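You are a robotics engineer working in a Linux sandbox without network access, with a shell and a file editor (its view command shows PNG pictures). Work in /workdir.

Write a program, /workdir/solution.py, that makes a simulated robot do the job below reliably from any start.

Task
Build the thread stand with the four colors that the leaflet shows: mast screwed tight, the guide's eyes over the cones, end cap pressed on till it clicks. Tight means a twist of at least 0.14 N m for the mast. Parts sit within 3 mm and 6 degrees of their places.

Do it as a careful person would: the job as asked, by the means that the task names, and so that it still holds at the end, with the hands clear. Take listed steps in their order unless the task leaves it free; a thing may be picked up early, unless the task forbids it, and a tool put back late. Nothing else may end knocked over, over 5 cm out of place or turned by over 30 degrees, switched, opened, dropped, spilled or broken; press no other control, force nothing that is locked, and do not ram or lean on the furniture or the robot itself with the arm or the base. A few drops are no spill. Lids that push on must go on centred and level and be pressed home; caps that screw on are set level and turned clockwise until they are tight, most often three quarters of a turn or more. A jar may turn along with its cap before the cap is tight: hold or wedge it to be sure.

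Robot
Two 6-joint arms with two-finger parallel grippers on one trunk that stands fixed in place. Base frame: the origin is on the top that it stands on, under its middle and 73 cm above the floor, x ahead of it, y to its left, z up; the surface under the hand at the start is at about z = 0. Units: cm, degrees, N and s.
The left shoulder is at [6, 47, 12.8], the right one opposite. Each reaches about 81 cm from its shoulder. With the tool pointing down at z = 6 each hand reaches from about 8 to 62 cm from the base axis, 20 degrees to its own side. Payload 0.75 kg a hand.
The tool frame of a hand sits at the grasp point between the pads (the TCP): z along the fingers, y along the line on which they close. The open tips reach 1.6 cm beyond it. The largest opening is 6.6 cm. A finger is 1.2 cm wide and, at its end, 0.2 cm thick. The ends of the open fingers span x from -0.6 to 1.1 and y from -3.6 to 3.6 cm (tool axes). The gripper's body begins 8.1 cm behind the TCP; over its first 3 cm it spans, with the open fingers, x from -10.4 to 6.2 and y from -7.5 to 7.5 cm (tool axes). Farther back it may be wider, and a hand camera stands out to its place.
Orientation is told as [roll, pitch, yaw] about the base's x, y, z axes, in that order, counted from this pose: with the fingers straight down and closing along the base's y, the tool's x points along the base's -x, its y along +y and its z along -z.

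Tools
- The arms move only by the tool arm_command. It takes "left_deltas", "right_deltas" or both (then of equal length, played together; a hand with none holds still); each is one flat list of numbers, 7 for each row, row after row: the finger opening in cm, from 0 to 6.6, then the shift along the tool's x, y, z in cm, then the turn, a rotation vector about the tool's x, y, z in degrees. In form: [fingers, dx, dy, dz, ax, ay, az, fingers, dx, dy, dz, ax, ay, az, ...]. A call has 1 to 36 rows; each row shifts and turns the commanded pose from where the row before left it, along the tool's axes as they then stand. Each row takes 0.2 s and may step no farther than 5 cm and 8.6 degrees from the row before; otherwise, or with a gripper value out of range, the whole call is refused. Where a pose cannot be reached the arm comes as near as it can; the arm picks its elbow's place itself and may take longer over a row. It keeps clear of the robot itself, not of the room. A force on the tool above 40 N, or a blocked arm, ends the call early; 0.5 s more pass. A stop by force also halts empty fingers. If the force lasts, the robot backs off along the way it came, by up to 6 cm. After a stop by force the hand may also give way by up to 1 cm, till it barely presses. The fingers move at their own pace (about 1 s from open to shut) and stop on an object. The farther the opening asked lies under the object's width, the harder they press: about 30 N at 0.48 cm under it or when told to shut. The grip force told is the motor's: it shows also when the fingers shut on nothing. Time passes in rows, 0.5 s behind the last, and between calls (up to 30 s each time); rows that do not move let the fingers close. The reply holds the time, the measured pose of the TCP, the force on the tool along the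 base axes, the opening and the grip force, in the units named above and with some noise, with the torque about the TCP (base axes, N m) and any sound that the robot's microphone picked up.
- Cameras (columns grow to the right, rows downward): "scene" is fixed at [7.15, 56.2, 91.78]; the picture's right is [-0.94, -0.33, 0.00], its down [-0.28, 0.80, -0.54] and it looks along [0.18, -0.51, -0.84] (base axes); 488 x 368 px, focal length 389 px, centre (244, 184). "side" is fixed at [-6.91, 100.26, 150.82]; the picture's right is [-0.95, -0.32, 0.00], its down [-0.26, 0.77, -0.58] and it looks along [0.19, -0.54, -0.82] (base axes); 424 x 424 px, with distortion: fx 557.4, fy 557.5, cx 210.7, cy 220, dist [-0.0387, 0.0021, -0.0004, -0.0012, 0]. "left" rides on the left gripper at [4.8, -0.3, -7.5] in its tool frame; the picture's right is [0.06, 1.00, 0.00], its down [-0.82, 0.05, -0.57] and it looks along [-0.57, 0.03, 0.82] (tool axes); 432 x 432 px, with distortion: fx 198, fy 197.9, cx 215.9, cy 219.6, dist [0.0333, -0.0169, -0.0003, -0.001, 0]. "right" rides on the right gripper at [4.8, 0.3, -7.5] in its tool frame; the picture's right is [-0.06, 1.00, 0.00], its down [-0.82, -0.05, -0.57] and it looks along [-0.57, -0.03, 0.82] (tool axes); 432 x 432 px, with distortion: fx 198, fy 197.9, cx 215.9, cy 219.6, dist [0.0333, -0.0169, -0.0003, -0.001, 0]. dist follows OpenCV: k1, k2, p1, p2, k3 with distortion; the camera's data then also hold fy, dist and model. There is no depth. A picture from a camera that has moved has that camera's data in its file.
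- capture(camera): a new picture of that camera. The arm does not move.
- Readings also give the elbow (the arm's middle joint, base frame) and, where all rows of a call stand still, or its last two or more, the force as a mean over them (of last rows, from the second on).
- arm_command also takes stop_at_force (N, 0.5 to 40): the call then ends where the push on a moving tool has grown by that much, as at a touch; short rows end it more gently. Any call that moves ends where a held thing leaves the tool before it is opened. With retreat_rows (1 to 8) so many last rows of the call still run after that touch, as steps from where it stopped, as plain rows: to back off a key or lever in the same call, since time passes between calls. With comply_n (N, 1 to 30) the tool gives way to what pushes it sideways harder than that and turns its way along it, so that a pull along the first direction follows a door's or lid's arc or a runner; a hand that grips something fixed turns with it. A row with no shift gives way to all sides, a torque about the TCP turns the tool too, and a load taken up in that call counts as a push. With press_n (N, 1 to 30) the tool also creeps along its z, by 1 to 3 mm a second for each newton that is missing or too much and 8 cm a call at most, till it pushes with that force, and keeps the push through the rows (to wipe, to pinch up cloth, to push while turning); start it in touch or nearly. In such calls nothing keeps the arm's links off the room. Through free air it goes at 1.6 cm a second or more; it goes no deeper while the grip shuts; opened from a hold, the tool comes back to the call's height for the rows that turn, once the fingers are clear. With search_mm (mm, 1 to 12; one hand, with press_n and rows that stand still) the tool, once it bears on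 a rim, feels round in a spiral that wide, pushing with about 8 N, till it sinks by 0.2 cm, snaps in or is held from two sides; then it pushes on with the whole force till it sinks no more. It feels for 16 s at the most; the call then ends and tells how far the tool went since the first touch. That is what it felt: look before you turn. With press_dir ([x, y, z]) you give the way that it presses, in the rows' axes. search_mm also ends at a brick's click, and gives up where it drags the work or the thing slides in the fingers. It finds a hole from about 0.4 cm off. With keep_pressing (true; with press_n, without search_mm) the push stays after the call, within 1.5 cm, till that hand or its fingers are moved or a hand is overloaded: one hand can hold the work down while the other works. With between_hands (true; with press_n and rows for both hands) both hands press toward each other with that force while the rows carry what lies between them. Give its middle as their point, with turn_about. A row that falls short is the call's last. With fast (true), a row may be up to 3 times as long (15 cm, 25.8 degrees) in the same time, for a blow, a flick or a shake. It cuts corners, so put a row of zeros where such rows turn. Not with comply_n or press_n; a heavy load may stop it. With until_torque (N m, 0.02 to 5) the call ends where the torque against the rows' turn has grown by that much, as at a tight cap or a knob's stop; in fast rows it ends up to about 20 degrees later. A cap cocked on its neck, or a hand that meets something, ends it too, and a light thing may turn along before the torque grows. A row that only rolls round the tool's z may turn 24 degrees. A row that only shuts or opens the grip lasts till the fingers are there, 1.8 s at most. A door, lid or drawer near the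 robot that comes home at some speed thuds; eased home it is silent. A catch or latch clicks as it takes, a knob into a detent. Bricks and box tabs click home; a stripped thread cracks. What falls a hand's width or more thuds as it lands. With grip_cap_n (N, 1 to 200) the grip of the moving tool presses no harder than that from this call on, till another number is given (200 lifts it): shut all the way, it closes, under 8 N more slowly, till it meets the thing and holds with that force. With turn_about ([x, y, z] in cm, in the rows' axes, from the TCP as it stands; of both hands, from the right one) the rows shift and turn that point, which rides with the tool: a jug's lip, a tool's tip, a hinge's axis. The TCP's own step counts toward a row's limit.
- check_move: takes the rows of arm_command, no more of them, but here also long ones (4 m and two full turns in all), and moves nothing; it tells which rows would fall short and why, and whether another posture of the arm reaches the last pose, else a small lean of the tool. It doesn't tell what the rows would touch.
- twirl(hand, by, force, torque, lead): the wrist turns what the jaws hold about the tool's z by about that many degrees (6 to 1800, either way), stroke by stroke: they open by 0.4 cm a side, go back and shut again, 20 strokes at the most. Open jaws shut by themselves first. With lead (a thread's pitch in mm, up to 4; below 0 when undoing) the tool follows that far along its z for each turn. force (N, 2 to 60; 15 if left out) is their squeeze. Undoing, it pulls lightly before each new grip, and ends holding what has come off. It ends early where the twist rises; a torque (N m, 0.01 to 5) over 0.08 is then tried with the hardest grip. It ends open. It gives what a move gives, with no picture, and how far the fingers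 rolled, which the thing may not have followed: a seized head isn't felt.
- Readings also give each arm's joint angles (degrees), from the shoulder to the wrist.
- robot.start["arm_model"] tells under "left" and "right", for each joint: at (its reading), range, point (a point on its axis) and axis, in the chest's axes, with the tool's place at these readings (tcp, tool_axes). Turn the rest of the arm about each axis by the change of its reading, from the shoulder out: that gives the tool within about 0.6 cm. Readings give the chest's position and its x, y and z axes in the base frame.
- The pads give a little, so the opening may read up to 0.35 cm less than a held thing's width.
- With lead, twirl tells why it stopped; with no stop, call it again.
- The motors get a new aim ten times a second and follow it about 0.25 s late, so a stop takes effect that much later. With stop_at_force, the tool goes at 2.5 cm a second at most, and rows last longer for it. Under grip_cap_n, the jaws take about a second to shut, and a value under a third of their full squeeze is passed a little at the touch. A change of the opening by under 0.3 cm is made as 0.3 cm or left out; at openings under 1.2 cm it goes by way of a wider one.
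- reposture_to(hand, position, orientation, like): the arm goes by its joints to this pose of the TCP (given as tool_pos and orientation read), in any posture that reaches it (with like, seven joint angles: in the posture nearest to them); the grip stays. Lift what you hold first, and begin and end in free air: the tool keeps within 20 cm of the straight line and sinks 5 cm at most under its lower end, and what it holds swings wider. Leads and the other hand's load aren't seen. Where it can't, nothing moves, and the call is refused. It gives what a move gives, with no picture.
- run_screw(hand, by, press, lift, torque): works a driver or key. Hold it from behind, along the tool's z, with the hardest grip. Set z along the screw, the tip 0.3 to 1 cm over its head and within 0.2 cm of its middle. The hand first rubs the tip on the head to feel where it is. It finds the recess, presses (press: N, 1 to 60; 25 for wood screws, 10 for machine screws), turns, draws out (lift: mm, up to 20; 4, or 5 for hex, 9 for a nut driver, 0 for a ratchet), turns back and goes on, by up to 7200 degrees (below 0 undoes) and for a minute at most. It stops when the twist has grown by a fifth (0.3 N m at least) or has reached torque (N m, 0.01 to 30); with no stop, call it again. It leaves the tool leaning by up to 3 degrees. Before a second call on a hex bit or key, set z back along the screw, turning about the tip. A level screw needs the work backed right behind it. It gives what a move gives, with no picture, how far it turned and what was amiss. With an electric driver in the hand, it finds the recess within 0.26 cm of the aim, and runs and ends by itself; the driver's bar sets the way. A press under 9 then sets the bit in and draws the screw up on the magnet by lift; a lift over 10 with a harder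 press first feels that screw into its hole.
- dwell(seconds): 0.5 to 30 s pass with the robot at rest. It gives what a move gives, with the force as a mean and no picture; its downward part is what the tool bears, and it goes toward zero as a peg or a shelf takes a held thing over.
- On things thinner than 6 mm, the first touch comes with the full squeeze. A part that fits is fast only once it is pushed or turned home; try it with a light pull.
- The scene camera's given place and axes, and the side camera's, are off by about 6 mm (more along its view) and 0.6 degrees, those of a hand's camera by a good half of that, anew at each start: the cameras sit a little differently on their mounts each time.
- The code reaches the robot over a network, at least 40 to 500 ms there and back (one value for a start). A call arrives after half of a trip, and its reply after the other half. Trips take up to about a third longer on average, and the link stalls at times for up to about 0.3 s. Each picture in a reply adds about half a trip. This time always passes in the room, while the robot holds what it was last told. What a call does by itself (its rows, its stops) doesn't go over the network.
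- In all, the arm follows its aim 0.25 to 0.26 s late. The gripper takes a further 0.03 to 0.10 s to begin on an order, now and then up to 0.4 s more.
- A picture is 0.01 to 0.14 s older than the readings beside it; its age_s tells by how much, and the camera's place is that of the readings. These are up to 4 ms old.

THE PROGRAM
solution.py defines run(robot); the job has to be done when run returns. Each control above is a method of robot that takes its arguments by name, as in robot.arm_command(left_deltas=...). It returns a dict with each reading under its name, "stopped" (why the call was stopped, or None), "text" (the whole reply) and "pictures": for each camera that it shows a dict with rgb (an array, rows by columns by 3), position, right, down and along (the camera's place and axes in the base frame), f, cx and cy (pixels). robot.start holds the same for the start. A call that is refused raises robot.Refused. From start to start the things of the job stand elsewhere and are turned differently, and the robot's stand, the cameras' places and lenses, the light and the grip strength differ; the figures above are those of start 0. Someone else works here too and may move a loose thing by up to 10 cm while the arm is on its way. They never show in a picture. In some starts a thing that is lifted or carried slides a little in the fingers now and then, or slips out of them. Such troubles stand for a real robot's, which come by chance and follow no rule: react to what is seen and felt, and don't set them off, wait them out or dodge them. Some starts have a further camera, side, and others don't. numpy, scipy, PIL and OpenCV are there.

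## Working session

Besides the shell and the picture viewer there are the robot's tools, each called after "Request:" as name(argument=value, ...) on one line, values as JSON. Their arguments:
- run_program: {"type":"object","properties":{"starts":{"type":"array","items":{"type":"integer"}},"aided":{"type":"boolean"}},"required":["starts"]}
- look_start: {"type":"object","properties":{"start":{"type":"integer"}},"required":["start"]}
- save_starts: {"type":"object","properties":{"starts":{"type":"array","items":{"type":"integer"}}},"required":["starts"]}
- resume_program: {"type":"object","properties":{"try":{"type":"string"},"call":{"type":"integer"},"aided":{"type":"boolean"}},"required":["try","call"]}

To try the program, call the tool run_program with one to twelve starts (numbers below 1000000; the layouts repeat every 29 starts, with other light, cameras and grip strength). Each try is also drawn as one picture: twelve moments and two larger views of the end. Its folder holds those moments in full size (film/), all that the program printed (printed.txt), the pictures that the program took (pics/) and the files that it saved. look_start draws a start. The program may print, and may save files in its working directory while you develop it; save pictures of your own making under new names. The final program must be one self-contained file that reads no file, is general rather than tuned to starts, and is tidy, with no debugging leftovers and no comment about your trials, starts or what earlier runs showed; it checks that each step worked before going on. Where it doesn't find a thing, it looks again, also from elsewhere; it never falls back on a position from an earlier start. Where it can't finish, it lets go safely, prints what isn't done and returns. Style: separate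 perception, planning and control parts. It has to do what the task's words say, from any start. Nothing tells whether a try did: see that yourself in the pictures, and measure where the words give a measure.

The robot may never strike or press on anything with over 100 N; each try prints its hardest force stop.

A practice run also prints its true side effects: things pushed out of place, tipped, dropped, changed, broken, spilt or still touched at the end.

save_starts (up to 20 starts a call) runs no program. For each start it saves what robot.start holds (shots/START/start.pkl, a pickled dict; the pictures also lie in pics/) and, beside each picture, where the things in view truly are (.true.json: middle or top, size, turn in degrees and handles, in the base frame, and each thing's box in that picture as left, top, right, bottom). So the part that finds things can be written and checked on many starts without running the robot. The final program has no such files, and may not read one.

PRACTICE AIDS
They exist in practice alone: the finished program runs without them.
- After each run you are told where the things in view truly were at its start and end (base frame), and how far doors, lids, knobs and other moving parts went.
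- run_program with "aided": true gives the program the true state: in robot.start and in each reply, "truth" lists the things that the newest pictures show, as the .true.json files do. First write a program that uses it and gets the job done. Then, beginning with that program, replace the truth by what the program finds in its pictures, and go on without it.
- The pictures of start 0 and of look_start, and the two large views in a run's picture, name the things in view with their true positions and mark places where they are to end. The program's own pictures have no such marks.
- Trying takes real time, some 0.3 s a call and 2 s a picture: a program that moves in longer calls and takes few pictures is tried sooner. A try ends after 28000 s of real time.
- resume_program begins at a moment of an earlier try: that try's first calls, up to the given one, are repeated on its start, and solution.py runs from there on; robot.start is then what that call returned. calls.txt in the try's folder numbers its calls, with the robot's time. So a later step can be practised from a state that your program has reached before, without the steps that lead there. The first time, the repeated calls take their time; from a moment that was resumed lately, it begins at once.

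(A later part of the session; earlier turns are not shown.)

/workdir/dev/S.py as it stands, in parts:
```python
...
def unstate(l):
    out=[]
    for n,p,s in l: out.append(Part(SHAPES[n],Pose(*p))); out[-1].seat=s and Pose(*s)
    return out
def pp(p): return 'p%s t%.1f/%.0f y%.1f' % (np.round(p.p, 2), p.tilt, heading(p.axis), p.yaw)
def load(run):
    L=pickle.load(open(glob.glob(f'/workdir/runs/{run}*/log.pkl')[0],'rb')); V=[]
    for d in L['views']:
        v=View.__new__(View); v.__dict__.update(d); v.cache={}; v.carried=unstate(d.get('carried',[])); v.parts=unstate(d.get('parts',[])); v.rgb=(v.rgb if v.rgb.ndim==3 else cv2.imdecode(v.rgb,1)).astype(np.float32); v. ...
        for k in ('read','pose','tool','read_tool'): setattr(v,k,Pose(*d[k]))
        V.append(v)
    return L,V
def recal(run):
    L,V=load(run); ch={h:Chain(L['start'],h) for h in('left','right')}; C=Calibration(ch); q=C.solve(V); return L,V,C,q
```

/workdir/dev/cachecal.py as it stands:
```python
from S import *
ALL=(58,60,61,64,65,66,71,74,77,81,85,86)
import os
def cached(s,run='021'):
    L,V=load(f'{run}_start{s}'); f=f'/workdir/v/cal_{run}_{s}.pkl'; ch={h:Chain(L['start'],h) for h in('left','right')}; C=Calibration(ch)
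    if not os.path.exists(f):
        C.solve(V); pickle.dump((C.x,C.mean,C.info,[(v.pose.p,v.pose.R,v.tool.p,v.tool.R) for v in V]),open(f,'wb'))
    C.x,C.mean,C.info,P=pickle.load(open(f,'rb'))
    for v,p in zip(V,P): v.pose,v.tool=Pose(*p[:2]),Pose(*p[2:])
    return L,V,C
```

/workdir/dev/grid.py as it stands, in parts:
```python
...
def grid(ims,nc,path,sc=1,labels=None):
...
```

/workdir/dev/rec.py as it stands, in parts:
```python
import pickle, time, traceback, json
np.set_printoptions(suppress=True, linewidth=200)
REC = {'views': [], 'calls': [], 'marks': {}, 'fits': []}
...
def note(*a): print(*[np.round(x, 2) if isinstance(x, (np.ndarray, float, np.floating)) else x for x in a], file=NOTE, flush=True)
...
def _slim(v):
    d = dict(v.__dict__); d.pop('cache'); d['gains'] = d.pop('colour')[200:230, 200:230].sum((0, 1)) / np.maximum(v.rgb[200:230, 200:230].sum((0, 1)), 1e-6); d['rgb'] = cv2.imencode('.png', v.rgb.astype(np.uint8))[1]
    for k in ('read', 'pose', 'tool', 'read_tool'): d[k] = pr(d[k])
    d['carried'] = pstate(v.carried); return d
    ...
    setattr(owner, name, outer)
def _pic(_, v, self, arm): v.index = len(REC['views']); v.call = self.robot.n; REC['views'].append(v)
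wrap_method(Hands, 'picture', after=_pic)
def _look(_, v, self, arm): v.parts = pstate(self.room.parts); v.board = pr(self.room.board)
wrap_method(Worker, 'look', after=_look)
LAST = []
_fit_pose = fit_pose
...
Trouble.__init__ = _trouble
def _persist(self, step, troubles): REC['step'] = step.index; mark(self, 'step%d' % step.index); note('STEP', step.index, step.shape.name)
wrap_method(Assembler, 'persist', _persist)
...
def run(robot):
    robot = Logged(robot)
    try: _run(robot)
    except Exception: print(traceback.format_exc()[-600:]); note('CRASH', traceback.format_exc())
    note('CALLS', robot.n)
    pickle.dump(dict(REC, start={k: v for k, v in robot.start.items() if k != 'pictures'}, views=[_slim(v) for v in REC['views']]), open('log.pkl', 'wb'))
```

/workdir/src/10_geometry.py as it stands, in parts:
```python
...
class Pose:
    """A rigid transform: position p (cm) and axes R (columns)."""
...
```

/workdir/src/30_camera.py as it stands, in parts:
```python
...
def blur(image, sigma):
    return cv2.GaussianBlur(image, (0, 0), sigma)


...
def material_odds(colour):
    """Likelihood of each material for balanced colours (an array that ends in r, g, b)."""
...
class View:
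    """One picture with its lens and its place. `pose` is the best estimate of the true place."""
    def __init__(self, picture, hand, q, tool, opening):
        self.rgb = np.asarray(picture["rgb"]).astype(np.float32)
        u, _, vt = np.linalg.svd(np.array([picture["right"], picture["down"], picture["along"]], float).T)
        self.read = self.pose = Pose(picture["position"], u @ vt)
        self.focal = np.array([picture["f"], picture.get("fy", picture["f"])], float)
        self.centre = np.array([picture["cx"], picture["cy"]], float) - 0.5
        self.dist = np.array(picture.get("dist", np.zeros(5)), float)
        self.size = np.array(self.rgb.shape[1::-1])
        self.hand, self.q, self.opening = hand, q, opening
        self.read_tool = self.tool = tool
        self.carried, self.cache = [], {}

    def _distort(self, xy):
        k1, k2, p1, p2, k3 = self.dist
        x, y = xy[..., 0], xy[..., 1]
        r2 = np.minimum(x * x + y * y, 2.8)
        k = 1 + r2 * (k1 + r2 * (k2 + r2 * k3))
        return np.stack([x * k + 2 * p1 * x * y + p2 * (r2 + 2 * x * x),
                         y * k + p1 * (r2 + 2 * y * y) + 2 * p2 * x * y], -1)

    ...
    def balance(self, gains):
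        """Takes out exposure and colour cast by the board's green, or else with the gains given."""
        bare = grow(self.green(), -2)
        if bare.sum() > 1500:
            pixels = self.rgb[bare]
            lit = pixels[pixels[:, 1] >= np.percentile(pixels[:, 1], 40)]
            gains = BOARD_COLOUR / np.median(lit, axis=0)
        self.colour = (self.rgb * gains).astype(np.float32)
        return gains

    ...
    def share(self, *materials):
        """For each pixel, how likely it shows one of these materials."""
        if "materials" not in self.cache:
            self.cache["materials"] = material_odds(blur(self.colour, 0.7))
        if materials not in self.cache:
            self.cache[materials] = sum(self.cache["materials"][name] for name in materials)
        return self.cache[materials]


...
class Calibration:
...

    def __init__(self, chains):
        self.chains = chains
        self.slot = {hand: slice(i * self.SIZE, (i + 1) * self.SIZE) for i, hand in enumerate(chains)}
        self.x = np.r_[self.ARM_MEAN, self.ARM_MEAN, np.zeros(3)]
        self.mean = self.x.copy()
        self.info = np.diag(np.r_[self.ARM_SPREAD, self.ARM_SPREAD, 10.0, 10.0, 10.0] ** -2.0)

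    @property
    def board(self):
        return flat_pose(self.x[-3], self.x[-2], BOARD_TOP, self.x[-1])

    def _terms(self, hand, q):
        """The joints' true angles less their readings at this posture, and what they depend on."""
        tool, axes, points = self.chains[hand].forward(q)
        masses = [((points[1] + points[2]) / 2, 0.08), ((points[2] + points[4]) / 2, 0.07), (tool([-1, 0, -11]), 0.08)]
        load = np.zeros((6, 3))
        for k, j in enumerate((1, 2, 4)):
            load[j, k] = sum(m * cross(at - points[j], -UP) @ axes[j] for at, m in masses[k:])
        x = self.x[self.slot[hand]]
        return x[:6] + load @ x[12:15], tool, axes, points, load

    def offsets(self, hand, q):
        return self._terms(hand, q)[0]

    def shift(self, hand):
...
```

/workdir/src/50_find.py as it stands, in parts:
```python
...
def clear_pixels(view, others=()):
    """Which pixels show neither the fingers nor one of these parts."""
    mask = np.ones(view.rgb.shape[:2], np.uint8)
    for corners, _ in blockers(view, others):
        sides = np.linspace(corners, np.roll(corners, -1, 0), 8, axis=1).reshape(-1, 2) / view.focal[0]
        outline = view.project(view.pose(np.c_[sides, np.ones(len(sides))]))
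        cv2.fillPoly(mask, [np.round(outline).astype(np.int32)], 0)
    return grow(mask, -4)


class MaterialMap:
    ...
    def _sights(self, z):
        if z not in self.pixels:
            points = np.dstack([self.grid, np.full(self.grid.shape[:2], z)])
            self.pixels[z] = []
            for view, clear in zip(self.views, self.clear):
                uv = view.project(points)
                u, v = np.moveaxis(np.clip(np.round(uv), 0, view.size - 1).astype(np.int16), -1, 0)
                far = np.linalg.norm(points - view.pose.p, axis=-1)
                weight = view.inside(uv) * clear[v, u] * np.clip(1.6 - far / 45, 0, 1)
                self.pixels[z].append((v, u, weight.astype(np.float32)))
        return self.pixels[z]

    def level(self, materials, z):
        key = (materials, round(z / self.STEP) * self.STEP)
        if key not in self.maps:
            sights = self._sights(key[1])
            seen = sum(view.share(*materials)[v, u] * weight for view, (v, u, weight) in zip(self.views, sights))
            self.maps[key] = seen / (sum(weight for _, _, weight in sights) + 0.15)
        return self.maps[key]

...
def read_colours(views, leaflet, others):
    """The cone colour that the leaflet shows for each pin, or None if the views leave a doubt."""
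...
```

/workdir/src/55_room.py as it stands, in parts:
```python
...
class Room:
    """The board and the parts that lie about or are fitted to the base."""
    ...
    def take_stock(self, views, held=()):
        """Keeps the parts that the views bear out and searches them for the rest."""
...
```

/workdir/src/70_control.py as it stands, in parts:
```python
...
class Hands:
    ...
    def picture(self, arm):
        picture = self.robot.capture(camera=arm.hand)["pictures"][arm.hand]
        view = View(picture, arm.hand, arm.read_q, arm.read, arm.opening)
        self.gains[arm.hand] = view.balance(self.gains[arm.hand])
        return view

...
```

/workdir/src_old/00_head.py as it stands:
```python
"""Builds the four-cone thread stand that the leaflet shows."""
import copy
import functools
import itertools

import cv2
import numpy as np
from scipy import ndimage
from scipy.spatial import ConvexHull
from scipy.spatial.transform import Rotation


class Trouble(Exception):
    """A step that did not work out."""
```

```bash
cd /workdir && python3 - <<'E'
p='src/30_camera.py'; s=open(p).read()
s=s.replace('''        self.rgb = np.asarray(picture["rgb"]).astype(np.float32)
''','''        self.pixels, self.gains = np.asarray(picture["rgb"], np.uint8), np.ones(3)
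''')
s=s.replace("self.size = np.array(self.rgb.shape[1::-1])","self.size = np.array(self.pixels.shape[1::-1])")
s=s.replace('''    def _distort(self, xy):''','''    @property
    def rgb(self):
        return self.pixels.astype(np.float32)

    @property
    def colour(self):
        """The picture without its exposure and colour cast."""
        return self.pixels * self.gains.astype(np.float32)

    def _distort(self, xy):''')
s=s.replace('''        self.colour = (self.rgb * gains).astype(np.float32)
        return gains''','''        self.gains = gains
        return gains''')
s=s.replace('''            self.cache["materials"] = material_odds(blur(self.colour, 0.7))
        if materials not in self.cache:
            self.cache[materials] = sum(self.cache["materials"][name] for name in materials)
        return self.cache[materials]''','''            odds = material_odds(blur(self.colour, 0.7))
            self.cache["materials"] = {name: (255 * value).astype(np.uint8) for name, value in odds.items()}
        if self.cache.get("asked") != materials:
            self.cache["asked"] = materials
            self.cache["share"] = sum(self.cache["materials"][name] / np.float32(255) for name in materials)
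        return self.cache["share"]''')
open(p,'w').write(s)
p='src/50_find.py'; s=open(p).read()
s=s.replace("np.ones(view.rgb.shape[:2], np.uint8)","np.ones(view.size[::-1], np.uint8)")
s=s.replace('''            points = np.dstack([self.grid, np.full(self.grid.shape[:2], z)])
''','''            points = np.dstack([self.grid, np.full(self.grid.shape[:2], z)]).reshape(-1, 3)
''')
s=s.replace('''                u, v = np.moveaxis(np.clip(np.round(uv), 0, view.size - 1).astype(np.int16), -1, 0)
''','''                u, v = np.clip(np.round(uv), 0, view.size - 1).astype(np.int16).T
''')
s=s.replace('''                self.pixels[z].append((v, u, weight.astype(np.float32)))
''','''                seen = weight > 0
                self.pixels[z].append((seen, v[seen], u[seen], weight[seen].astype(np.float32)))
''')
s=s.replace('''            sights = self._sights(key[1])
            seen = sum(view.share(*materials)[v, u] * weight for view, (v, u, weight) in zip(self.views, sights))
            self.maps[key] = seen / (sum(weight for _, _, weight in sights) + 0.15)
''','''            votes, voters = np.zeros((2, self.grid[..., 0].size), np.float32)
            for view, (seen, v, u, weight) in zip(self.views, self._sights(key[1])):
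                votes[seen] += view.share(*materials)[v, u] * weight
                voters[seen] += weight
            self.maps[key] = (votes / (voters + 0.15)).reshape(self.grid.shape[:2])
''')
open(p,'w').write(s)
p='dev/rec.py'; s=open(p).read()
a=s.index("    d = dict(v.__dict__); d.pop('cache')"); b=s.index("    for k in ('read', 'pose'")
s=s[:a]+"    d = dict(v.__dict__); d.pop('cache'); d.pop('pixels')\n"+s[b:]
s=s.replace("""def _pic(_, v, self, arm): v.index = len(REC['views']); v.call = self.robot.n; REC['views'].append(v)""","""def _pic(_, v, self, arm):
    v.index = len(REC['views']); v.call = self.robot.n; REC['views'].append(v); cv2.imwrite('v%d.png' % v.index, v.pixels)
    if v.index > 70 or v.index > 18 and REC.get('step') is not None:
        for i, old in enumerate(REC['views'][:-20] if REC.get('step') is None else REC['views'][:-2]):
            if not isinstance(old, dict): REC['views'][i] = _slim(old)""")
s=s.replace("views=[_slim(v) for v in REC['views']]","views=[v if isinstance(v, dict) else _slim(v) for v in REC['views']]")
s=s.replace("note('CALLS', robot.n)","note('CALLS', robot.n, 'MB', resource.getrusage(resource.RUSAGE_SELF).ru_maxrss // 1024, 'cpu', time.process_time())")
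s=s.replace("import pickle, time","import resource, pickle, time")
s=s.replace("note('STEP', step.index, step.shape.name)","note('STEP', step.index, step.shape.name, 'MB', resource.getrusage(resource.RUSAGE_SELF).ru_maxrss // 1024)")
open(p,'w').write(s)
p='dev/S.py'; s=open(p).read()
a=s.index("def load(run):"); b=s.index("def recal")
s=s[:a]+'''def load(run):
    f=glob.glob(f'/workdir/runs/{run}*/log.pkl')[0]; L=pickle.load(open(f,'rb')); V=[]
    for d in L['views']:
        d=dict(d); px=d.pop('rgb',None); v=View.__new__(View); v.__dict__.update(d); v.cache={}; v.carried=unstate(d.get('carried',[])); v.parts=unstate(d.get('parts',[]))
        v.pixels=px if px is not None else cv2.imread(f[:-7]+'v%d.png'%d['index'])
        for k in ('read','pose','tool','read_tool'): setattr(v,k,Pose(*d[k]))
        V.append(v)
    return L,V
'''+s[b:]
open(p,'w').write(s)
E
cat > dev/t33.py <<'E'
from cachecal import *
import resource
for s in map(int,sys.argv[1:]):
    L,V,C=cached(s); r=Room(C); t=time.time(); r.take_stock(V)
    print(s,len(r.parts),'%.0fs'%(time.time()-t),read_colours(V,r.parts[0].pose,r.parts),resource.getrusage(resource.RUSAGE_SELF).ru_maxrss//1024)
E
python3 dev/t33.py 61; for d in runs/022*; do grep -h "TROUBLE\|FAILED\|THREAD False" $d/note.txt | cut -c1-170; done; grep -h -B12 -A3 FAILED runs/022_start12/note.txt | grep -v "  #" | cut -c1-150
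```

```text
61 15 13s ['blue', 'white', 'black', 'beige'] 260
THREAD False foot [-0.39 -0.1   6.23] entry 6.2
THREAD False foot [-0.42 -0.04  6.25] entry 6.2
 refit base v32 1 p[29.84  1.97  0.91] t0.0/-83 y-89.8 moved [0. 0. 0.] 0.72/18 0.75/12 FAILED
 refit black cone v46 1 p[27.35 -1.74  2.96] t0.0/172 y50.0 moved [0. 0. 0.] 0.48/55 0.48/55 FAILED
TROUBLE the black cone is not where it was put ['do', 'fit', 'outer', 'insert', 'release']
THREAD False foot [ 0.22 -0.33  6.12] entry 6.2
THREAD False foot [ 0.22 -0.14  6.15] entry 6.2
THREAD False foot [ 0.04 -0.26  6.19] entry 6.2
THREAD False foot [ 0.27 -0.18  6.19] entry 6.2
 refit base v40 1 p[26.38 -3.64  0.95] t0.1/-138 y-114.2 moved [0. 0. 0.] 0.70/21 0.71/20 FAILED
 travelled left [-0.06 -0.03  0.35]
 refit cone holder v30 1 p[46.28 25.17  0.84] t0.6/167 y1.5 moved [ 0.1  -0.05 -0.1 ] 1.00/115 
 settled 1 [-0.04 -0.03  0.07]
 load v31 slid [-0.1  -0.23 -0.1 ] turned [0.32 0.28 0.21] 0.98/127 
INSERT left q [71. 42. 62. -8. 57. 22.]
 travelled left [-0.15  0.14  0.02]
 load v32 slid [-0.01 -0.03 -0.04] turned [-0.07 -0.7   0.08] 0.74/96 WIDE
 refit base v32 1 p[29.84  1.97  0.91] t0.0/-83 y-89.8 moved [0. 0. 0.] 0.72/18 0.75/12 FAILED
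 load v33 slid [ 0.03  0.   -0.01] turned [0.23 0.04 0.02] 0.78/100 
 refit base v33 1 p[29.83  1.99  0.91] t0.0/-84 y-89.7 moved [-0.01  0.02 -0.  ] 0.74/26 0.74/20 
--
 load v45 slid [ 0.15  0.05 -0.16] turned [ 0.02 -0.98 -0.2 ] 0.72/90 WIDE
 refit base v45 1 p[29.88  2.02  0.91] t0.0/-92 y-89.7 moved [0.01 0.05 0.01] 1.00/144 
 settled 1 [ 0.13 -0.11 -0.03]
THREAD True foot [0.14 0.14 0.11] entry 5.75
 refit black cone v46 1 p[27.35 -1.74  2.96] t0.0/172 y50.0 moved [0. 0. 0.] 0.48/55 0.48/55 FAILED
TROUBLE the black cone is not where it was put ['do', 'fit', 'outer', 'insert', 'release']
```

```bash
cd /workdir && grep -h -B14 -A1 "THREAD False" runs/022_start0/note.txt | cut -c1-140 | head -34; echo; grep -h -B12 "THREAD False" runs/022_start61/note.txt | cut -c1-140 | sed -n 1,27p
```

```text
 load v23 slid [ 0.13 -0.    0.05] turned [-0.15 -0.59  0.01] 0.91/118 
INSERT left q [71. 31. 79. -5. 69.  3.]
  #54 89.8s  l n17 [23.07, 0.99, 14.51] [1.4, -1.7, -66.5] F[-1.8, 6.0, -1.0] T[0.18, 0.06, 0.05] g3.74/30 
 travelled left [ 0.13 -0.13  0.15]
 load v24 slid [ 0.04 -0.03 -0.02] turned [-0.06 -0.21  0.36] 0.92/116 
 refit base v24 1 p[20.5   3.93  0.65] t5.2/-175 y109.9 moved [ 0.11 -0.07 -0.1 ] 1.00/56 
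  #56 91.5s  l n4 [23.21, 1.16, 12.25] [1.4, -1.6, -66.4] F[-0.4, -1.2, 2.2] T[0.17, 0.06, 0.0] g3.74/30 
  #57 92.6s  l n2 [23.41, 1.1, 11.61] [1.8, -1.4, -65.7] F[-0.8, -0.7, 3.2] T[0.18, 0.14, 0.01] g3.74/30 
  #58 93.4s  l n1 [23.29, 0.99, 11.37] [1.4, -1.2, -66.2] F[1.1, -2.7, 2.5] T[0.19, 0.02, -0.02] g3.74/30 
  #59 94.3s  l n1 [23.35, 1.14, 11.52] [1.7, -1.5, -66.6] F[3.8, -10.9, 0.6] T[0.16, 0.13, -0.01] g3.74/30 
  #60 95.1s  l n1 [23.23, 1.11, 11.5] [1.3, -1.7, -66.7] F[3.7, -10.6, -0.4] T[0.21, 0.03, 0.03] g3.74/30 
  #61 96.0s  l n1 [23.33, 1.15, 11.76] [1.6, -1.7, -66.1] F[-0.2, -1.8, -3.8] T[-0.18, 0.01, -0.05] g3.74/30 
 settled 5 [-0.01  0.07  0.13]
  #62 97.6s  l n5 [23.55, 1.06, 11.29] [1.6, -2.2, -66.1] F[-1.5, 2.2, 15.7] T[0.37, 0.16, 0.01] g3.74/30 
THREAD False foot [-0.39 -0.1   6.23] entry 6.2
  #63 99.1s  l n4 [23.27, 0.95, 12.69] [1.6, -1.6, -66.4] F[0.5, -1.4, -4.0] T[-0.16, -0.07, -0.01] g3.78/30 
 load v25 slid [ 0.02 -0.    0.01] turned [0.11 0.27 0.08] 0.91/117 
 refit base v25 1 p[20.48  3.96  0.63] t5.2/-175 y109.8 moved [-0.02  0.02 -0.02] 1.00/50 
  #65 100.5s  l n2 [23.52, 1.06, 12.57] [1.6, -1.7, -66.4] F[3.0, -9.0, 1.0] T[0.16, 0.06, 0.0] g3.78/30 
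  #66 101.5s  l n2 [23.51, 1.15, 11.47] [1.6, -2.0, -66.5] F[3.0, -9.2, 0.4] T[0.19, 0.06, 0.03] g3.74/30 
  #67 102.4s  l n1 [23.53, 1.14, 11.69] [1.6, -2.0, -66.3] F[0.5, -1.0, -4.4] T[-0.18, -0.12, -0.03] g3.74/30 
  #68 103.2s  l n1 [23.55, 1.04, 11.92] [1.6, -2.3, -66.3] F[0.1, -2.8, -3.0] T[0.2, 0.09, 0.0] g3.74/30 
  #69 104.1s  l n1 [23.42, 0.97, 11.76] [1.2, -2.1, -66.4] F[-2.4, 5.4, 0.1] T[-0.11, -0.1, 0.02] g3.74/30 
  #70 104.9s  l n1 [23.51, 1.08, 11.58] [1.5, -1.8, -66.4] F[-2.0, 7.0, -0.9] T[-0.25, -0.01, 0.01] g3.74/30 
 settled 5 [-0.01  0.01 -0.04]
  #71 106.6s  l n5 [23.68, 1.11, 11.29] [1.9, -2.4, -66.3] F[-1.2, 1.8, 18.2] T[0.35, 0.21, 0.02] g3.74/30 
THREAD False foot [-0.42 -0.04  6.25] entry 6.2
  #72 108.1s  l n4 [23.3, 1.18, 12.5] [2.0, -1.3, -66.2] F[0.5, -0.9, -3.8] T[-0.17, -0.08, 0.0] g3.74/30 

  #61 89.1s  l n10 [25.88, 2.42, 14.5] [-1.5, 3.8, -62.9] F[-4.2, 8.4, -2.6] T[-0.21, -0.12, 0.04] g3.57/33 
 travelled left [ 0.05  0.3  -0.33]
 load v24 slid [-0.07 -0.03  0.01] turned [ 0.04  0.04 -0.07] 0.93/101 
 refit base v24 1 p[26.35 -3.74  0.99] t0.1/-174 y-114.2 moved [-0.01 -0.08  0.02] 0.99/152 
  #63 90.6s  l n3 [25.83, 1.94, 13.02] [-1.9, 3.1, -62.9] F[0.2, -1.5, 2.7] T[0.18, 0.09, -0.05] g3.57/33 
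  #64 91.5s  l n2 [25.89, 2.01, 12.25] [-1.5, 3.3, -62.9] F[1.4, -0.3, 3.2] T[0.17, 0.14, 0.01] g3.57/32 
  #65 92.3s  l n1 [25.69, 2.14, 12.11] [-1.9, 3.8, -62.6] F[-1.6, 4.3, -0.6] T[-0.16, -0.19, 0.02] g3.57/33 
  #66 93.2s  l n1 [25.96, 2.02, 12.04] [-1.4, 3.2, -62.7] F[0.0, -1.0, 2.8] T[0.18, 0.13, -0.02] g3.57/33 
  #67 93.9s  l n1 [25.79, 2.14, 12.05] [-1.7, 3.8, -62.6] F[-1.7, 4.2, -0.5] T[-0.15, -0.14, -0.01] g3.57/33 
  #68 94.7s  l n1 [25.91, 2.11, 11.96] [-1.4, 3.7, -62.7] F[-2.1, 6.0, 0.4] T[0.17, 0.16, 0.01] g3.57/33 
 settled 5 [ 0.06  0.07 -0.33]
  #69 96.1s  l n4 [26.08, 1.79, 11.79] [-2.1, 2.1, -62.5] F[1.4, -4.2, 12.4] T[0.3, 0.0, 0.0] g3.57/33 
THREAD False foot [ 0.22 -0.33  6.12] entry 6.2
  #70 97.5s  l n4 [25.96, 1.91, 13.44] [-1.7, 2.7, -62.6] F[0.6, -1.7, -3.7] T[-0.23, -0.02, -0.01] g3.57/33 
 load v25 slid [-0.11  0.04 -0.  ] turned [0.96 5.68 0.19] 0.94/104 
 refit base v25 1 p[26.33 -3.72  1.  ] t0.1/-160 y-114.1 moved [-0.02  0.02  0.01] 0.98/140 
  #72 99.2s  l n4 [26.04, 2.22, 12.85] [-1.2, -2.4, -62.2] F[5.1, -9.2, 1.8] T[0.17, 0.12, -0.02] g3.57/34 
  #73 100.1s  l n2 [25.94, 2.24, 12.37] [-1.2, -2.6, -62.2] F[5.1, -9.0, 0.1] T[0.2, 0.11, -0.02] g3.57/33 
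  #74 100.9s  l n1 [25.93, 2.24, 12.37] [-1.2, -2.6, -62.2] F[4.0, -7.3, 1.0] T[0.22, 0.09, -0.01] g3.57/33 
  #75 101.7s  l n1 [25.93, 2.25, 12.38] [-1.2, -2.6, -62.2] F[4.2, -8.1, 0.9] T[0.2, 0.09, 0.01] g3.57/33 
  #76 102.5s  l n1 [25.92, 2.23, 12.19] [-0.8, -2.9, -62.3] F[4.2, -7.7, 0.6] T[0.13, 0.12, 0.0] g3.57/33 
 settled 4 [-0.01  0.    0.05]
  #77 104.1s  l n5 [26.18, 2.11, 11.69] [-1.5, -3.3, -61.8] F[-1.3, 3.4, 7.9] T[0.07, 0.01, -0.01] g3.57/33 
THREAD False foot [ 0.22 -0.14  6.15] entry 6.2
  #78 105.5s  l n4 [26.04, 2.17, 13.42] [-1.4, -2.4, -62.1] F[0.4, -1.9, -4.1] T[-0.23, -0.08, -0.01] g3.57/34 
 load v26 slid [-0.05  0.01  0.03] turned [ 0.19  1.01 -0.28] 0.94/104 
 refit base v26 1 p[26.35 -3.72  0.99] t0.1/-163 y-114.1 moved [ 0.02  0.   -0.02] 0.99/144 
```

```bash
cd /workdir; ls runs/022_start0 runs/021_start58; head -c 600 runs/021_start58/calls.txt; python3 - <<'E'
import pickle,glob
for f in sorted(glob.glob('/workdir/runs/0[01]*/log.pkl')):
    L=pickle.load(open(f,'rb'))
    if isinstance(L,dict): print(f.split('/')[3],len(L['calls']),end='; ')
E
```

```text
runs/021_start58:
calls.txt
film
film.png
log.pkl
note.txt
pics
printed.txt
solution.py

runs/022_start0:
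note.txt
pics
printed.txt
solution.py
1 0.1 s capture
2 0.5 s capture
3 2.1 s arm_command
4 4.2 s arm_command
5 4.4 s capture
6 4.8 s capture
7 7.4 s arm_command
8 7.6 s capture
9 7.9 s capture
10 14.0 s arm_command
11 14.2 s capture
12 14.5 s capture
13 18.1 s arm_command
14 18.4 s capture
15 18.7 s capture
16 20.9 s arm_command
17 21.1 s capture
18 21.4 s capture
19 25.5 s arm_command
20 25.7 s capture
21 26.0 s capture
22 28.7 s arm_command
23 28.9 s capture
24 29.2 s capture
25 33.2 s arm_command
26 33.5 s capture
27 33.8 s capture
007_start18 5; 008_start18 92; 009_start18 124; 010_start9 170; 011_start9 19; 012_start9 32; 013_start9 6; 014_start9 9; 015_start9 37; 016_start9 11; 017_start9 1; 018_start9 8; 019_start9 28; 
```

```bash
cd /workdir; ls; wc -l src/*.py; ls runs | tail -20; free -m; nproc
```

```text
dev
pics
runs
shots
solution.py
src
src_old
start0
v
    14 src/00_head.py
   165 src/10_geometry.py
   159 src/20_models.py
   370 src/30_camera.py
   156 src/40_fit.py
   187 src/50_find.py
   111 src/55_room.py
   144 src/60_space.py
   233 src/65_plan.py
   178 src/70_control.py
   186 src/80_worker.py
   186 src/85_job.py
    18 src/90_run.py
  2107 total
017_start9
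018_start9
019_start9
020_start9
021_start58
021_start60
021_start61
021_start64
021_start65
021_start66
021_start71
021_start74
021_start77
021_start81
021_start85
021_start86
022_start0
022_start12
022_start61
022_start9
               total        used        free      shared  buff/cache   available
Mem:            3984         341        3535          13         328        3643
Swap:              0           0           0
2
```

```bash
cd /workdir; cat src/00_head.py src/10_geometry.py src/20_models.py
```

```text
"""Builds the four-cone thread stand that the leaflet shows."""
import functools
import itertools

import cv2
import numpy as np
from scipy import ndimage
from scipy.sparse.csgraph import dijkstra
from scipy.spatial import ConvexHull
from scipy.spatial.transform import Rotation


class Trouble(Exception):
    """A step that did not work out."""
# ======================================================================================
# Geometry
# ======================================================================================
UP = np.array([0.0, 0.0, 1.0])
TOOL_DOWN = np.diag([-1.0, 1.0, -1.0])


def unit(v):
    v = np.asarray(v, float)
    return v / np.maximum(np.linalg.norm(v, axis=-1, keepdims=True), 1e-12)


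def cross(a, b):
    return a[..., [1, 2, 0]] * b[..., [2, 0, 1]] - a[..., [2, 0, 1]] * b[..., [1, 2, 0]]


def rot(vector):
    """Rotation matrix of a rotation vector in degrees."""
    return cv2.Rodrigues(np.radians(np.asarray(vector, float)))[0]


def rotvec(matrix):
    """Rotation vector, in degrees, of a rotation matrix."""
    return np.degrees(Rotation.from_matrix(matrix).as_rotvec())


def angle_between(a, b):
    return float(np.degrees(np.arctan2(np.linalg.norm(cross(a, b)), np.dot(a, b))))


def angle_about(axis, a, b):
    """The signed angle from a to b, seen along an axis."""
    return float(np.degrees(np.arctan2(axis @ cross(a, b), a @ b - (a @ axis) * (b @ axis))))


def swing(a, b):
    """The smallest rotation that takes direction a to direction b."""
    axis = cross(unit(a), unit(b))
    if np.linalg.norm(axis) < 1e-9:
        axis = cross(unit(a), unit([0.6, 0.8, 0.1]))
    return rot(unit(axis) * angle_between(a, b))


def heading(v):
    return float(np.degrees(np.arctan2(v[1], v[0])))


def wrap(angle):
    return (angle + 180.0) % 360.0 - 180.0


def flat_distance(a, b):
    return float(np.hypot(a[0] - b[0], a[1] - b[1]))


class Pose:
    """A rigid transform: position p (cm) and axes R (columns)."""

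    def __init__(self, p=(0.0, 0.0, 0.0), R=None):
        self.p = np.array(p, float)
        self.R = np.eye(3) if R is None else np.array(R, float)

    def __matmul__(self, other):
        return Pose(self.p + self.R @ other.p, self.R @ other.R)

    def __call__(self, points):
        return np.asarray(points, float) @ self.R.T + self.p

    def inverse(self):
        return Pose(-self.R.T @ self.p, self.R.T)

    def local(self, points):
        return (np.asarray(points, float) - self.p) @ self.R

    def shifted(self, shift):
        return Pose(self.p + shift, self.R)

    def raised(self, height):
        return Pose(self.p + UP * height, self.R)

    def turned(self, vector, about=None):
        """Turned by a rotation vector (base axes) about a point, by default its own."""
        about = self.p if about is None else about
        turn = rot(vector)
        return Pose(about + turn @ (self.p - about), turn @ self.R)

    def toward(self, other, share):
        return Pose(self.p + share * (other.p - self.p), self.R @ rot(share * rotvec(self.R.T @ other.R)))

    @property
    def axis(self):
        return self.R[:, 2]

    @property
    def tilt(self):
        return angle_between(self.axis, UP)

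    @property
    def yaw(self):
        return heading(self.R[:, 0])


def flat_pose(x, y, z, yaw=0.0):
    return Pose((x, y, z), rot(UP * yaw))


def tool_pose(position, yaw, lean=0.0):
    """Fingers down, leaning by `lean` degrees toward the direction `yaw`."""
    return Pose(position, rot(UP * yaw) @ rot([0.0, -lean, 0.0]) @ TOOL_DOWN)


class Chain:
    """Kinematics of one arm in the frame of its readings."""
    JOINTS = [0, 1, 3, 4, 5, 6]

    def __init__(self, start, hand):
        model = start["arm_model"][hand]
        chest = Pose(start["chest position"], np.array(start["chest axes"]).T)
        self.home = np.array(model["at"])[self.JOINTS]
        self.limits = np.array(model["range"])[self.JOINTS]
        self.points = chest(np.array(model["point"])[self.JOINTS])
        self.axes = unit(np.array(model["axis"])[self.JOINTS] @ chest.R.T)
        u, _, vt = np.linalg.svd(np.array(model["tool_axes"]).T)
        self.tool = chest @ Pose(model["tcp"], u @ vt)
        self.shoulder = self.points[1]
        self.wrist = self.tool.local(self.points[4])

    @staticmethod
    def screws(axes, points, angles):
        """The motion made by turning about each axis in turn, and the axes as it leaves them."""
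        R, p = np.eye(3), np.zeros(3)
        new_axes, new_points = np.empty((6, 3)), np.empty((6, 3))
        for j in range(6):
            new_axes[j], new_points[j] = R @ axes[j], R @ points[j] + p
            turn = rot(axes[j] * angles[j])
            p, R = p + R @ (points[j] - turn @ points[j]), R @ turn
        return Pose(p, R), new_axes, new_points

    def forward(self, q):
        motion, axes, points = self.screws(self.axes, self.points, q - self.home)
        return motion @ self.tool, axes, points

    def inverse(self, pose):
        """Joint angles for a tool pose (elbow up, wrist not flipped), or None if it is too far."""
        waist, lift, bend, twist, pitch, roll = self.axes
        upper, fore = self.points[2] - self.shoulder, self.points[4] - self.points[2]
        goal = pose(self.wrist) - self.shoulder
        cosine = (goal @ goal - upper @ upper - fore @ fore) / (2 * np.sqrt((upper @ upper) * (fore @ fore)))
        if abs(cosine) >= 1:
            return None
        turn = np.zeros(6)
        bent, pitched = angle_about(bend, upper, fore), angle_about(pitch, twist, roll)
        turn[0] = angle_about(waist, upper + fore, goal)
        turn[2] = np.sign(bent) * np.degrees(np.arccos(cosine)) - bent
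        turn[1] = angle_about(lift, upper + rot(bend * turn[2]) @ fore, rot(-waist * turn[0]) @ goal)
        rest = (rot(waist * turn[0]) @ rot(lift * turn[1]) @ rot(bend * turn[2])).T @ pose.R @ self.tool.R.T
        turn[4] = np.sign(pitched) * angle_between(twist, rest @ roll) - pitched
        turn[3] = angle_about(twist, rot(pitch * turn[4]) @ roll, rest @ roll)
        turn[5] = angle_about(roll, pitch, (rot(twist * turn[3]) @ rot(pitch * turn[4])).T @ rest @ pitch)
        return wrap(self.home + turn)

    @staticmethod
    def jacobian(axes, points, point):
        """Turn (degrees) and shift (cm) of a point on the tool for a degree of each joint."""
        return np.vstack([axes.T, np.radians(cross(axes, point - points)).T])
# ======================================================================================
# What the parts and the hands look like (cm, each in its own frame, z up from its foot)
# ======================================================================================
def ring(radius, z, x=0.0, y=0.0, count=40):
    angles = np.arange(count) * 2 * np.pi / count
    return np.stack([x + radius * np.cos(angles), y + radius * np.sin(angles), np.full(count, z)], 1)


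def lathe(*profile, x=0.0, y=0.0):
    """Points of a convex body of revolution, from (radius, z) pairs."""
    return np.vstack([ring(radius, z, x, y) for radius, z in profile])


def block(xs, ys, zs):
    return np.array(list(itertools.product(xs, ys, zs)), float)


def surface(pieces):
    """Points spread over convex pieces, under a centimetre apart."""
    points = []
    for piece in pieces:
        for triangle in piece[ConvexHull(piece).simplices]:
            n = int(np.ptp(triangle, axis=0).max() / 0.5) + 1
            a, b = np.triu_indices(n + 1)
            points.append(np.stack([a, b - a, n - b], 1) @ triangle / n)
    points = np.vstack(points)
    return points[np.unique(np.round(points / 0.8), axis=0, return_index=True)[1]]


def top_face(piece):
    """The top of a flat-topped piece, as a thin piece of its own."""
    top = piece[piece[:, 2] == piece[:, 2].max()]
    return np.vstack([top, top - UP * 0.01])


class Shape:
    """Convex pieces whose outline shows in some materials, and holes (rim, the way it faces).
    `plain` pieces have no colour of their own, at most telling `rims`; `bulk` only takes up room.
    `rests` are the tilts at which the thing can lie on level ground."""

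    def __init__(self, name, pieces, materials=(), holes=(), plain=(), rims=(), bulk=(), rests=(0,), spins=False):
        self.name, self.pieces, self.materials, self.plain = name, list(pieces), tuple(materials), list(plain)
        self.holes, self.rims, self.rests, self.spins = list(holes), list(rims), rests, spins
        self.solids = self.pieces + self.plain + list(bulk)
        self.corners = np.vstack(self.solids)
        self.middle = (self.corners.min(0) + self.corners.max(0)) / 2

    def faces(self):
        return [np.unique(ConvexHull(piece).equations.round(3), axis=0) for piece in self.solids]

    def cloud(self):
        return surface(self.solids)

    def skin(self):
        """Points on the coloured surface."""
        return surface(self.pieces)

    def distances(self, points, coloured=False):
        """For each point, a lower bound of its distance; negative inside."""
        faces = self.faces[:len(self.pieces)] if coloured else self.faces
        return np.min([(face[:, :3] @ points.T + face[:, 3:]).max(0) for face in faces], axis=0)

    def distance(self, points):
        """The least of these distances, up to 6 cm."""
        near = ((points > self.corners.min(0) - 6) & (points < self.corners.max(0) + 6)).all(1)
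        return self.distances(points[near]).min(initial=6.0)


FINGER_SECTIONS = [(1.6, -0.65, 0.65, 0.25), (-1.5, -0.95, 1.2, 1.3), (-4.5, -1.5, 1.9, 2.8), (-8.1, -2.0, 2.4, 4.2)]
FULL_OPENING = 6.6


@functools.lru_cache(maxsize=None)
def finger_shape(opening):
    """The two fingers in the tool's frame."""
    return Shape("fingers", [np.vstack([block((x0, x1), side * (opening / 2 + np.array([0.0, thick])), (z,))
                                        for z, x0, x1, thick in FINGER_SECTIONS]) for side in (-1, 1)])


HAND_BODY = Shape("hand", [block((-3.5, 3.5), (-7.5, 7.5), (-12.5, -8.1)),
                           block((-10.5, 0.0), (-2.8, 2.8), (-14.0, -8.1)),
                           block((0.0, 6.3), (-2.5, 2.5), (-11.0, -7.0)),
                           block((-3.8, 3.8), (-3.8, 3.8), (-23.0, -12.0))])
TRUNK = Shape("trunk", [lathe((6.0, 0.0), (6.0, 4.0)), lathe((4.0, 4.0), (3.0, 13.0), (1.0, 40.0))])

PLATE_TOP = 1.5
PINS = np.array([(u, -2.55, PLATE_TOP) for u in (-11.25, -3.75, 3.75, 11.25)])
PIN_LENGTH = 6.3
BOSS = np.array([0.0, 3.75, 2.5])
STUD_LENGTH = 1.7
PLATE_CORNERS = [(13.65, -4.55), (13.65, -0.05), (2.73, 4.52)]
PLATE = np.vstack([lathe((1.35, 0.5), (1.35, PLATE_TOP), x=side * x, y=y) for x, y in PLATE_CORNERS for side in (-1, 1)])
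BASE = Shape("base", [PLATE, lathe((1.3, PLATE_TOP), (1.3, BOSS[2]), y=BOSS[1])], ("slate", "black"),
             plain=[lathe((0.29, PLATE_TOP), (0.29, PLATE_TOP + PIN_LENGTH), x=x, y=y) for x, y, _ in PINS]
             + [lathe((0.4, BOSS[2]), (0.4, BOSS[2] + STUD_LENGTH), y=BOSS[1])],
             bulk=[block((-12, 12), (-4, 0), (0, 0.5))])

HOLDER_FLANGE = 0.4
HOLDER = Shape("cone holder", [lathe((2.64, 0.0), (2.64, HOLDER_FLANGE)),
                               lathe((2.05, HOLDER_FLANGE), (1.63, 3.55), (1.37, 4.1))],
               ("yellow",), [(ring(0.32, 4.1), UP), (ring(0.32, 0.0), -UP)], rests=(0, 108, 180), spins=True)

THREAD_COLOURS = ("blue", "white", "black", "beige", "red")
CONES = {colour: Shape(colour + " cone", [lathe((2.8, 1.03), (1.86, 9.8))], (colour,), [(ring(0.69, 11.0), UP)],
                       plain=[lathe((2.3, 0.0), (2.2, 1.03)), lathe((1.31, 9.8), (1.19, 11.0))],
                       rests=(0, 96), spins=True) for colour in THREAD_COLOURS}

COLLAR = (18.25, 19.95)
MAST_LENGTH = 22.5
MAST_STARTED, MAST_SEATED = 0.84, 0.3  # its foot over the boss, at the thread's start and end
MAST = Shape("mast", [lathe((1.25, COLLAR[0]), (1.25, COLLAR[1]))], ("black", "slate"),
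             plain=[lathe((0.9, 0.0), (0.9, 1.9)), lathe((0.45, 1.9), (0.45, COLLAR[0])),
                    lathe((0.4, COLLAR[1]), (0.4, MAST_LENGTH))], rims=[(ring(0.9, 1.9), UP)], spins=True)
PEG_BLOCK_TOP = 1.6
PEG_BLOCK_BODY = block((-3.0, 3.0), (-3.0, 3.0), (0.0, PEG_BLOCK_TOP))
PEG_BLOCK = Shape("peg block", [top_face(PEG_BLOCK_BODY)], ("beige",), bulk=[PEG_BLOCK_BODY])

HUB_HEIGHT = 1.4
GUIDE_BODY = [block((-1.3, 1.3), (-1.3, 1.3), (0.0, HUB_HEIGHT)), block((-0.6, 0.6), (-4.9, 0.0), (0.0, HUB_HEIGHT)),
              block((-11.95, 11.95), (-5.34, -4.46), (0.0, HUB_HEIGHT))]
GUIDE = Shape("thread guide", [top_face(piece) for piece in GUIDE_BODY], ("white",), [(ring(0.41, HUB_HEIGHT), UP)],
              plain=[lathe((0.7, 0.5), (0.7, 0.9), x=x, y=y - BOSS[1]) for x, y, _ in PINS], bulk=GUIDE_BODY)

CAP_HEIGHT = 2.0
CAP = Shape("end cap", [lathe((1.1, 0.0), (1.1, 1.65), (0.75, 1.86), (0.2, CAP_HEIGHT))], ("black", "slate"),
            rests=(0, 90, 180), spins=True)


def on_leaflet(spots, lift=0.0):
    """Points of the leaning sheet, from (right, up) places on it."""
    right, up = np.moveaxis(np.asarray(spots, float), -1, 0)
    return np.stack([0.5 * up - lift, -right, 0.866 * up], -1)


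# The leaflet is known by its two dark drawings of the base. Each cone is drawn in its step and
# in the finished stand, in the order of PINS; bare paper lies beside each drawing.
LEAFLET_PLATES = [[(1.33, 1.85), (1.33, 5.6), (8.3, 8.53), (11.78, 8.53), (18.7, 5.6), (18.7, 1.85)],
                  [(-19.63, 22.0), (-18.9, 23.1), (-13.85, 23.15), (-10.66, 21.83), (-10.66, 21.1), (-11.3, 20.46)]]
LEAFLET = Shape("leaflet", [np.vstack([on_leaflet(plate), on_leaflet(plate, 0.02)]) for plate in LEAFLET_PLATES],
                ("black", "slate"),
                bulk=[np.vstack([block((0.0, 19.8), (-21, 21), (0.0,)), on_leaflet([(-21, 30.6), (21, 30.6)])])])
LEAFLET_CONES = [[(1.99, 24.05), (-12.87, 4.7)], [(3.97, 23.76), (-11.05, 4.4)],
                 [(16.12, 24.05), (-9.24, 4.07)], [(18.2, 23.65), (-7.48, 3.8)]]
LEAFLET_PAPER = [[(6.5, 24.0), (-15.0, 5.0)], [(6.5, 24.0), (-11.5, 7.2)],
                 [(13.0, 25.8), (-7.5, 7.0)], [(13.0, 25.8), (-5.0, 4.5)]]


class Part:
    """A thing in the room: its shape, where it is believed to be and, once fitted, its seat on the base."""

    def __init__(self, shape, pose):
        self.shape, self.pose, self.seat, self.doubted = shape, pose, None, False

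    @property
    def middle(self):
        return self.pose(self.shape.middle)
```

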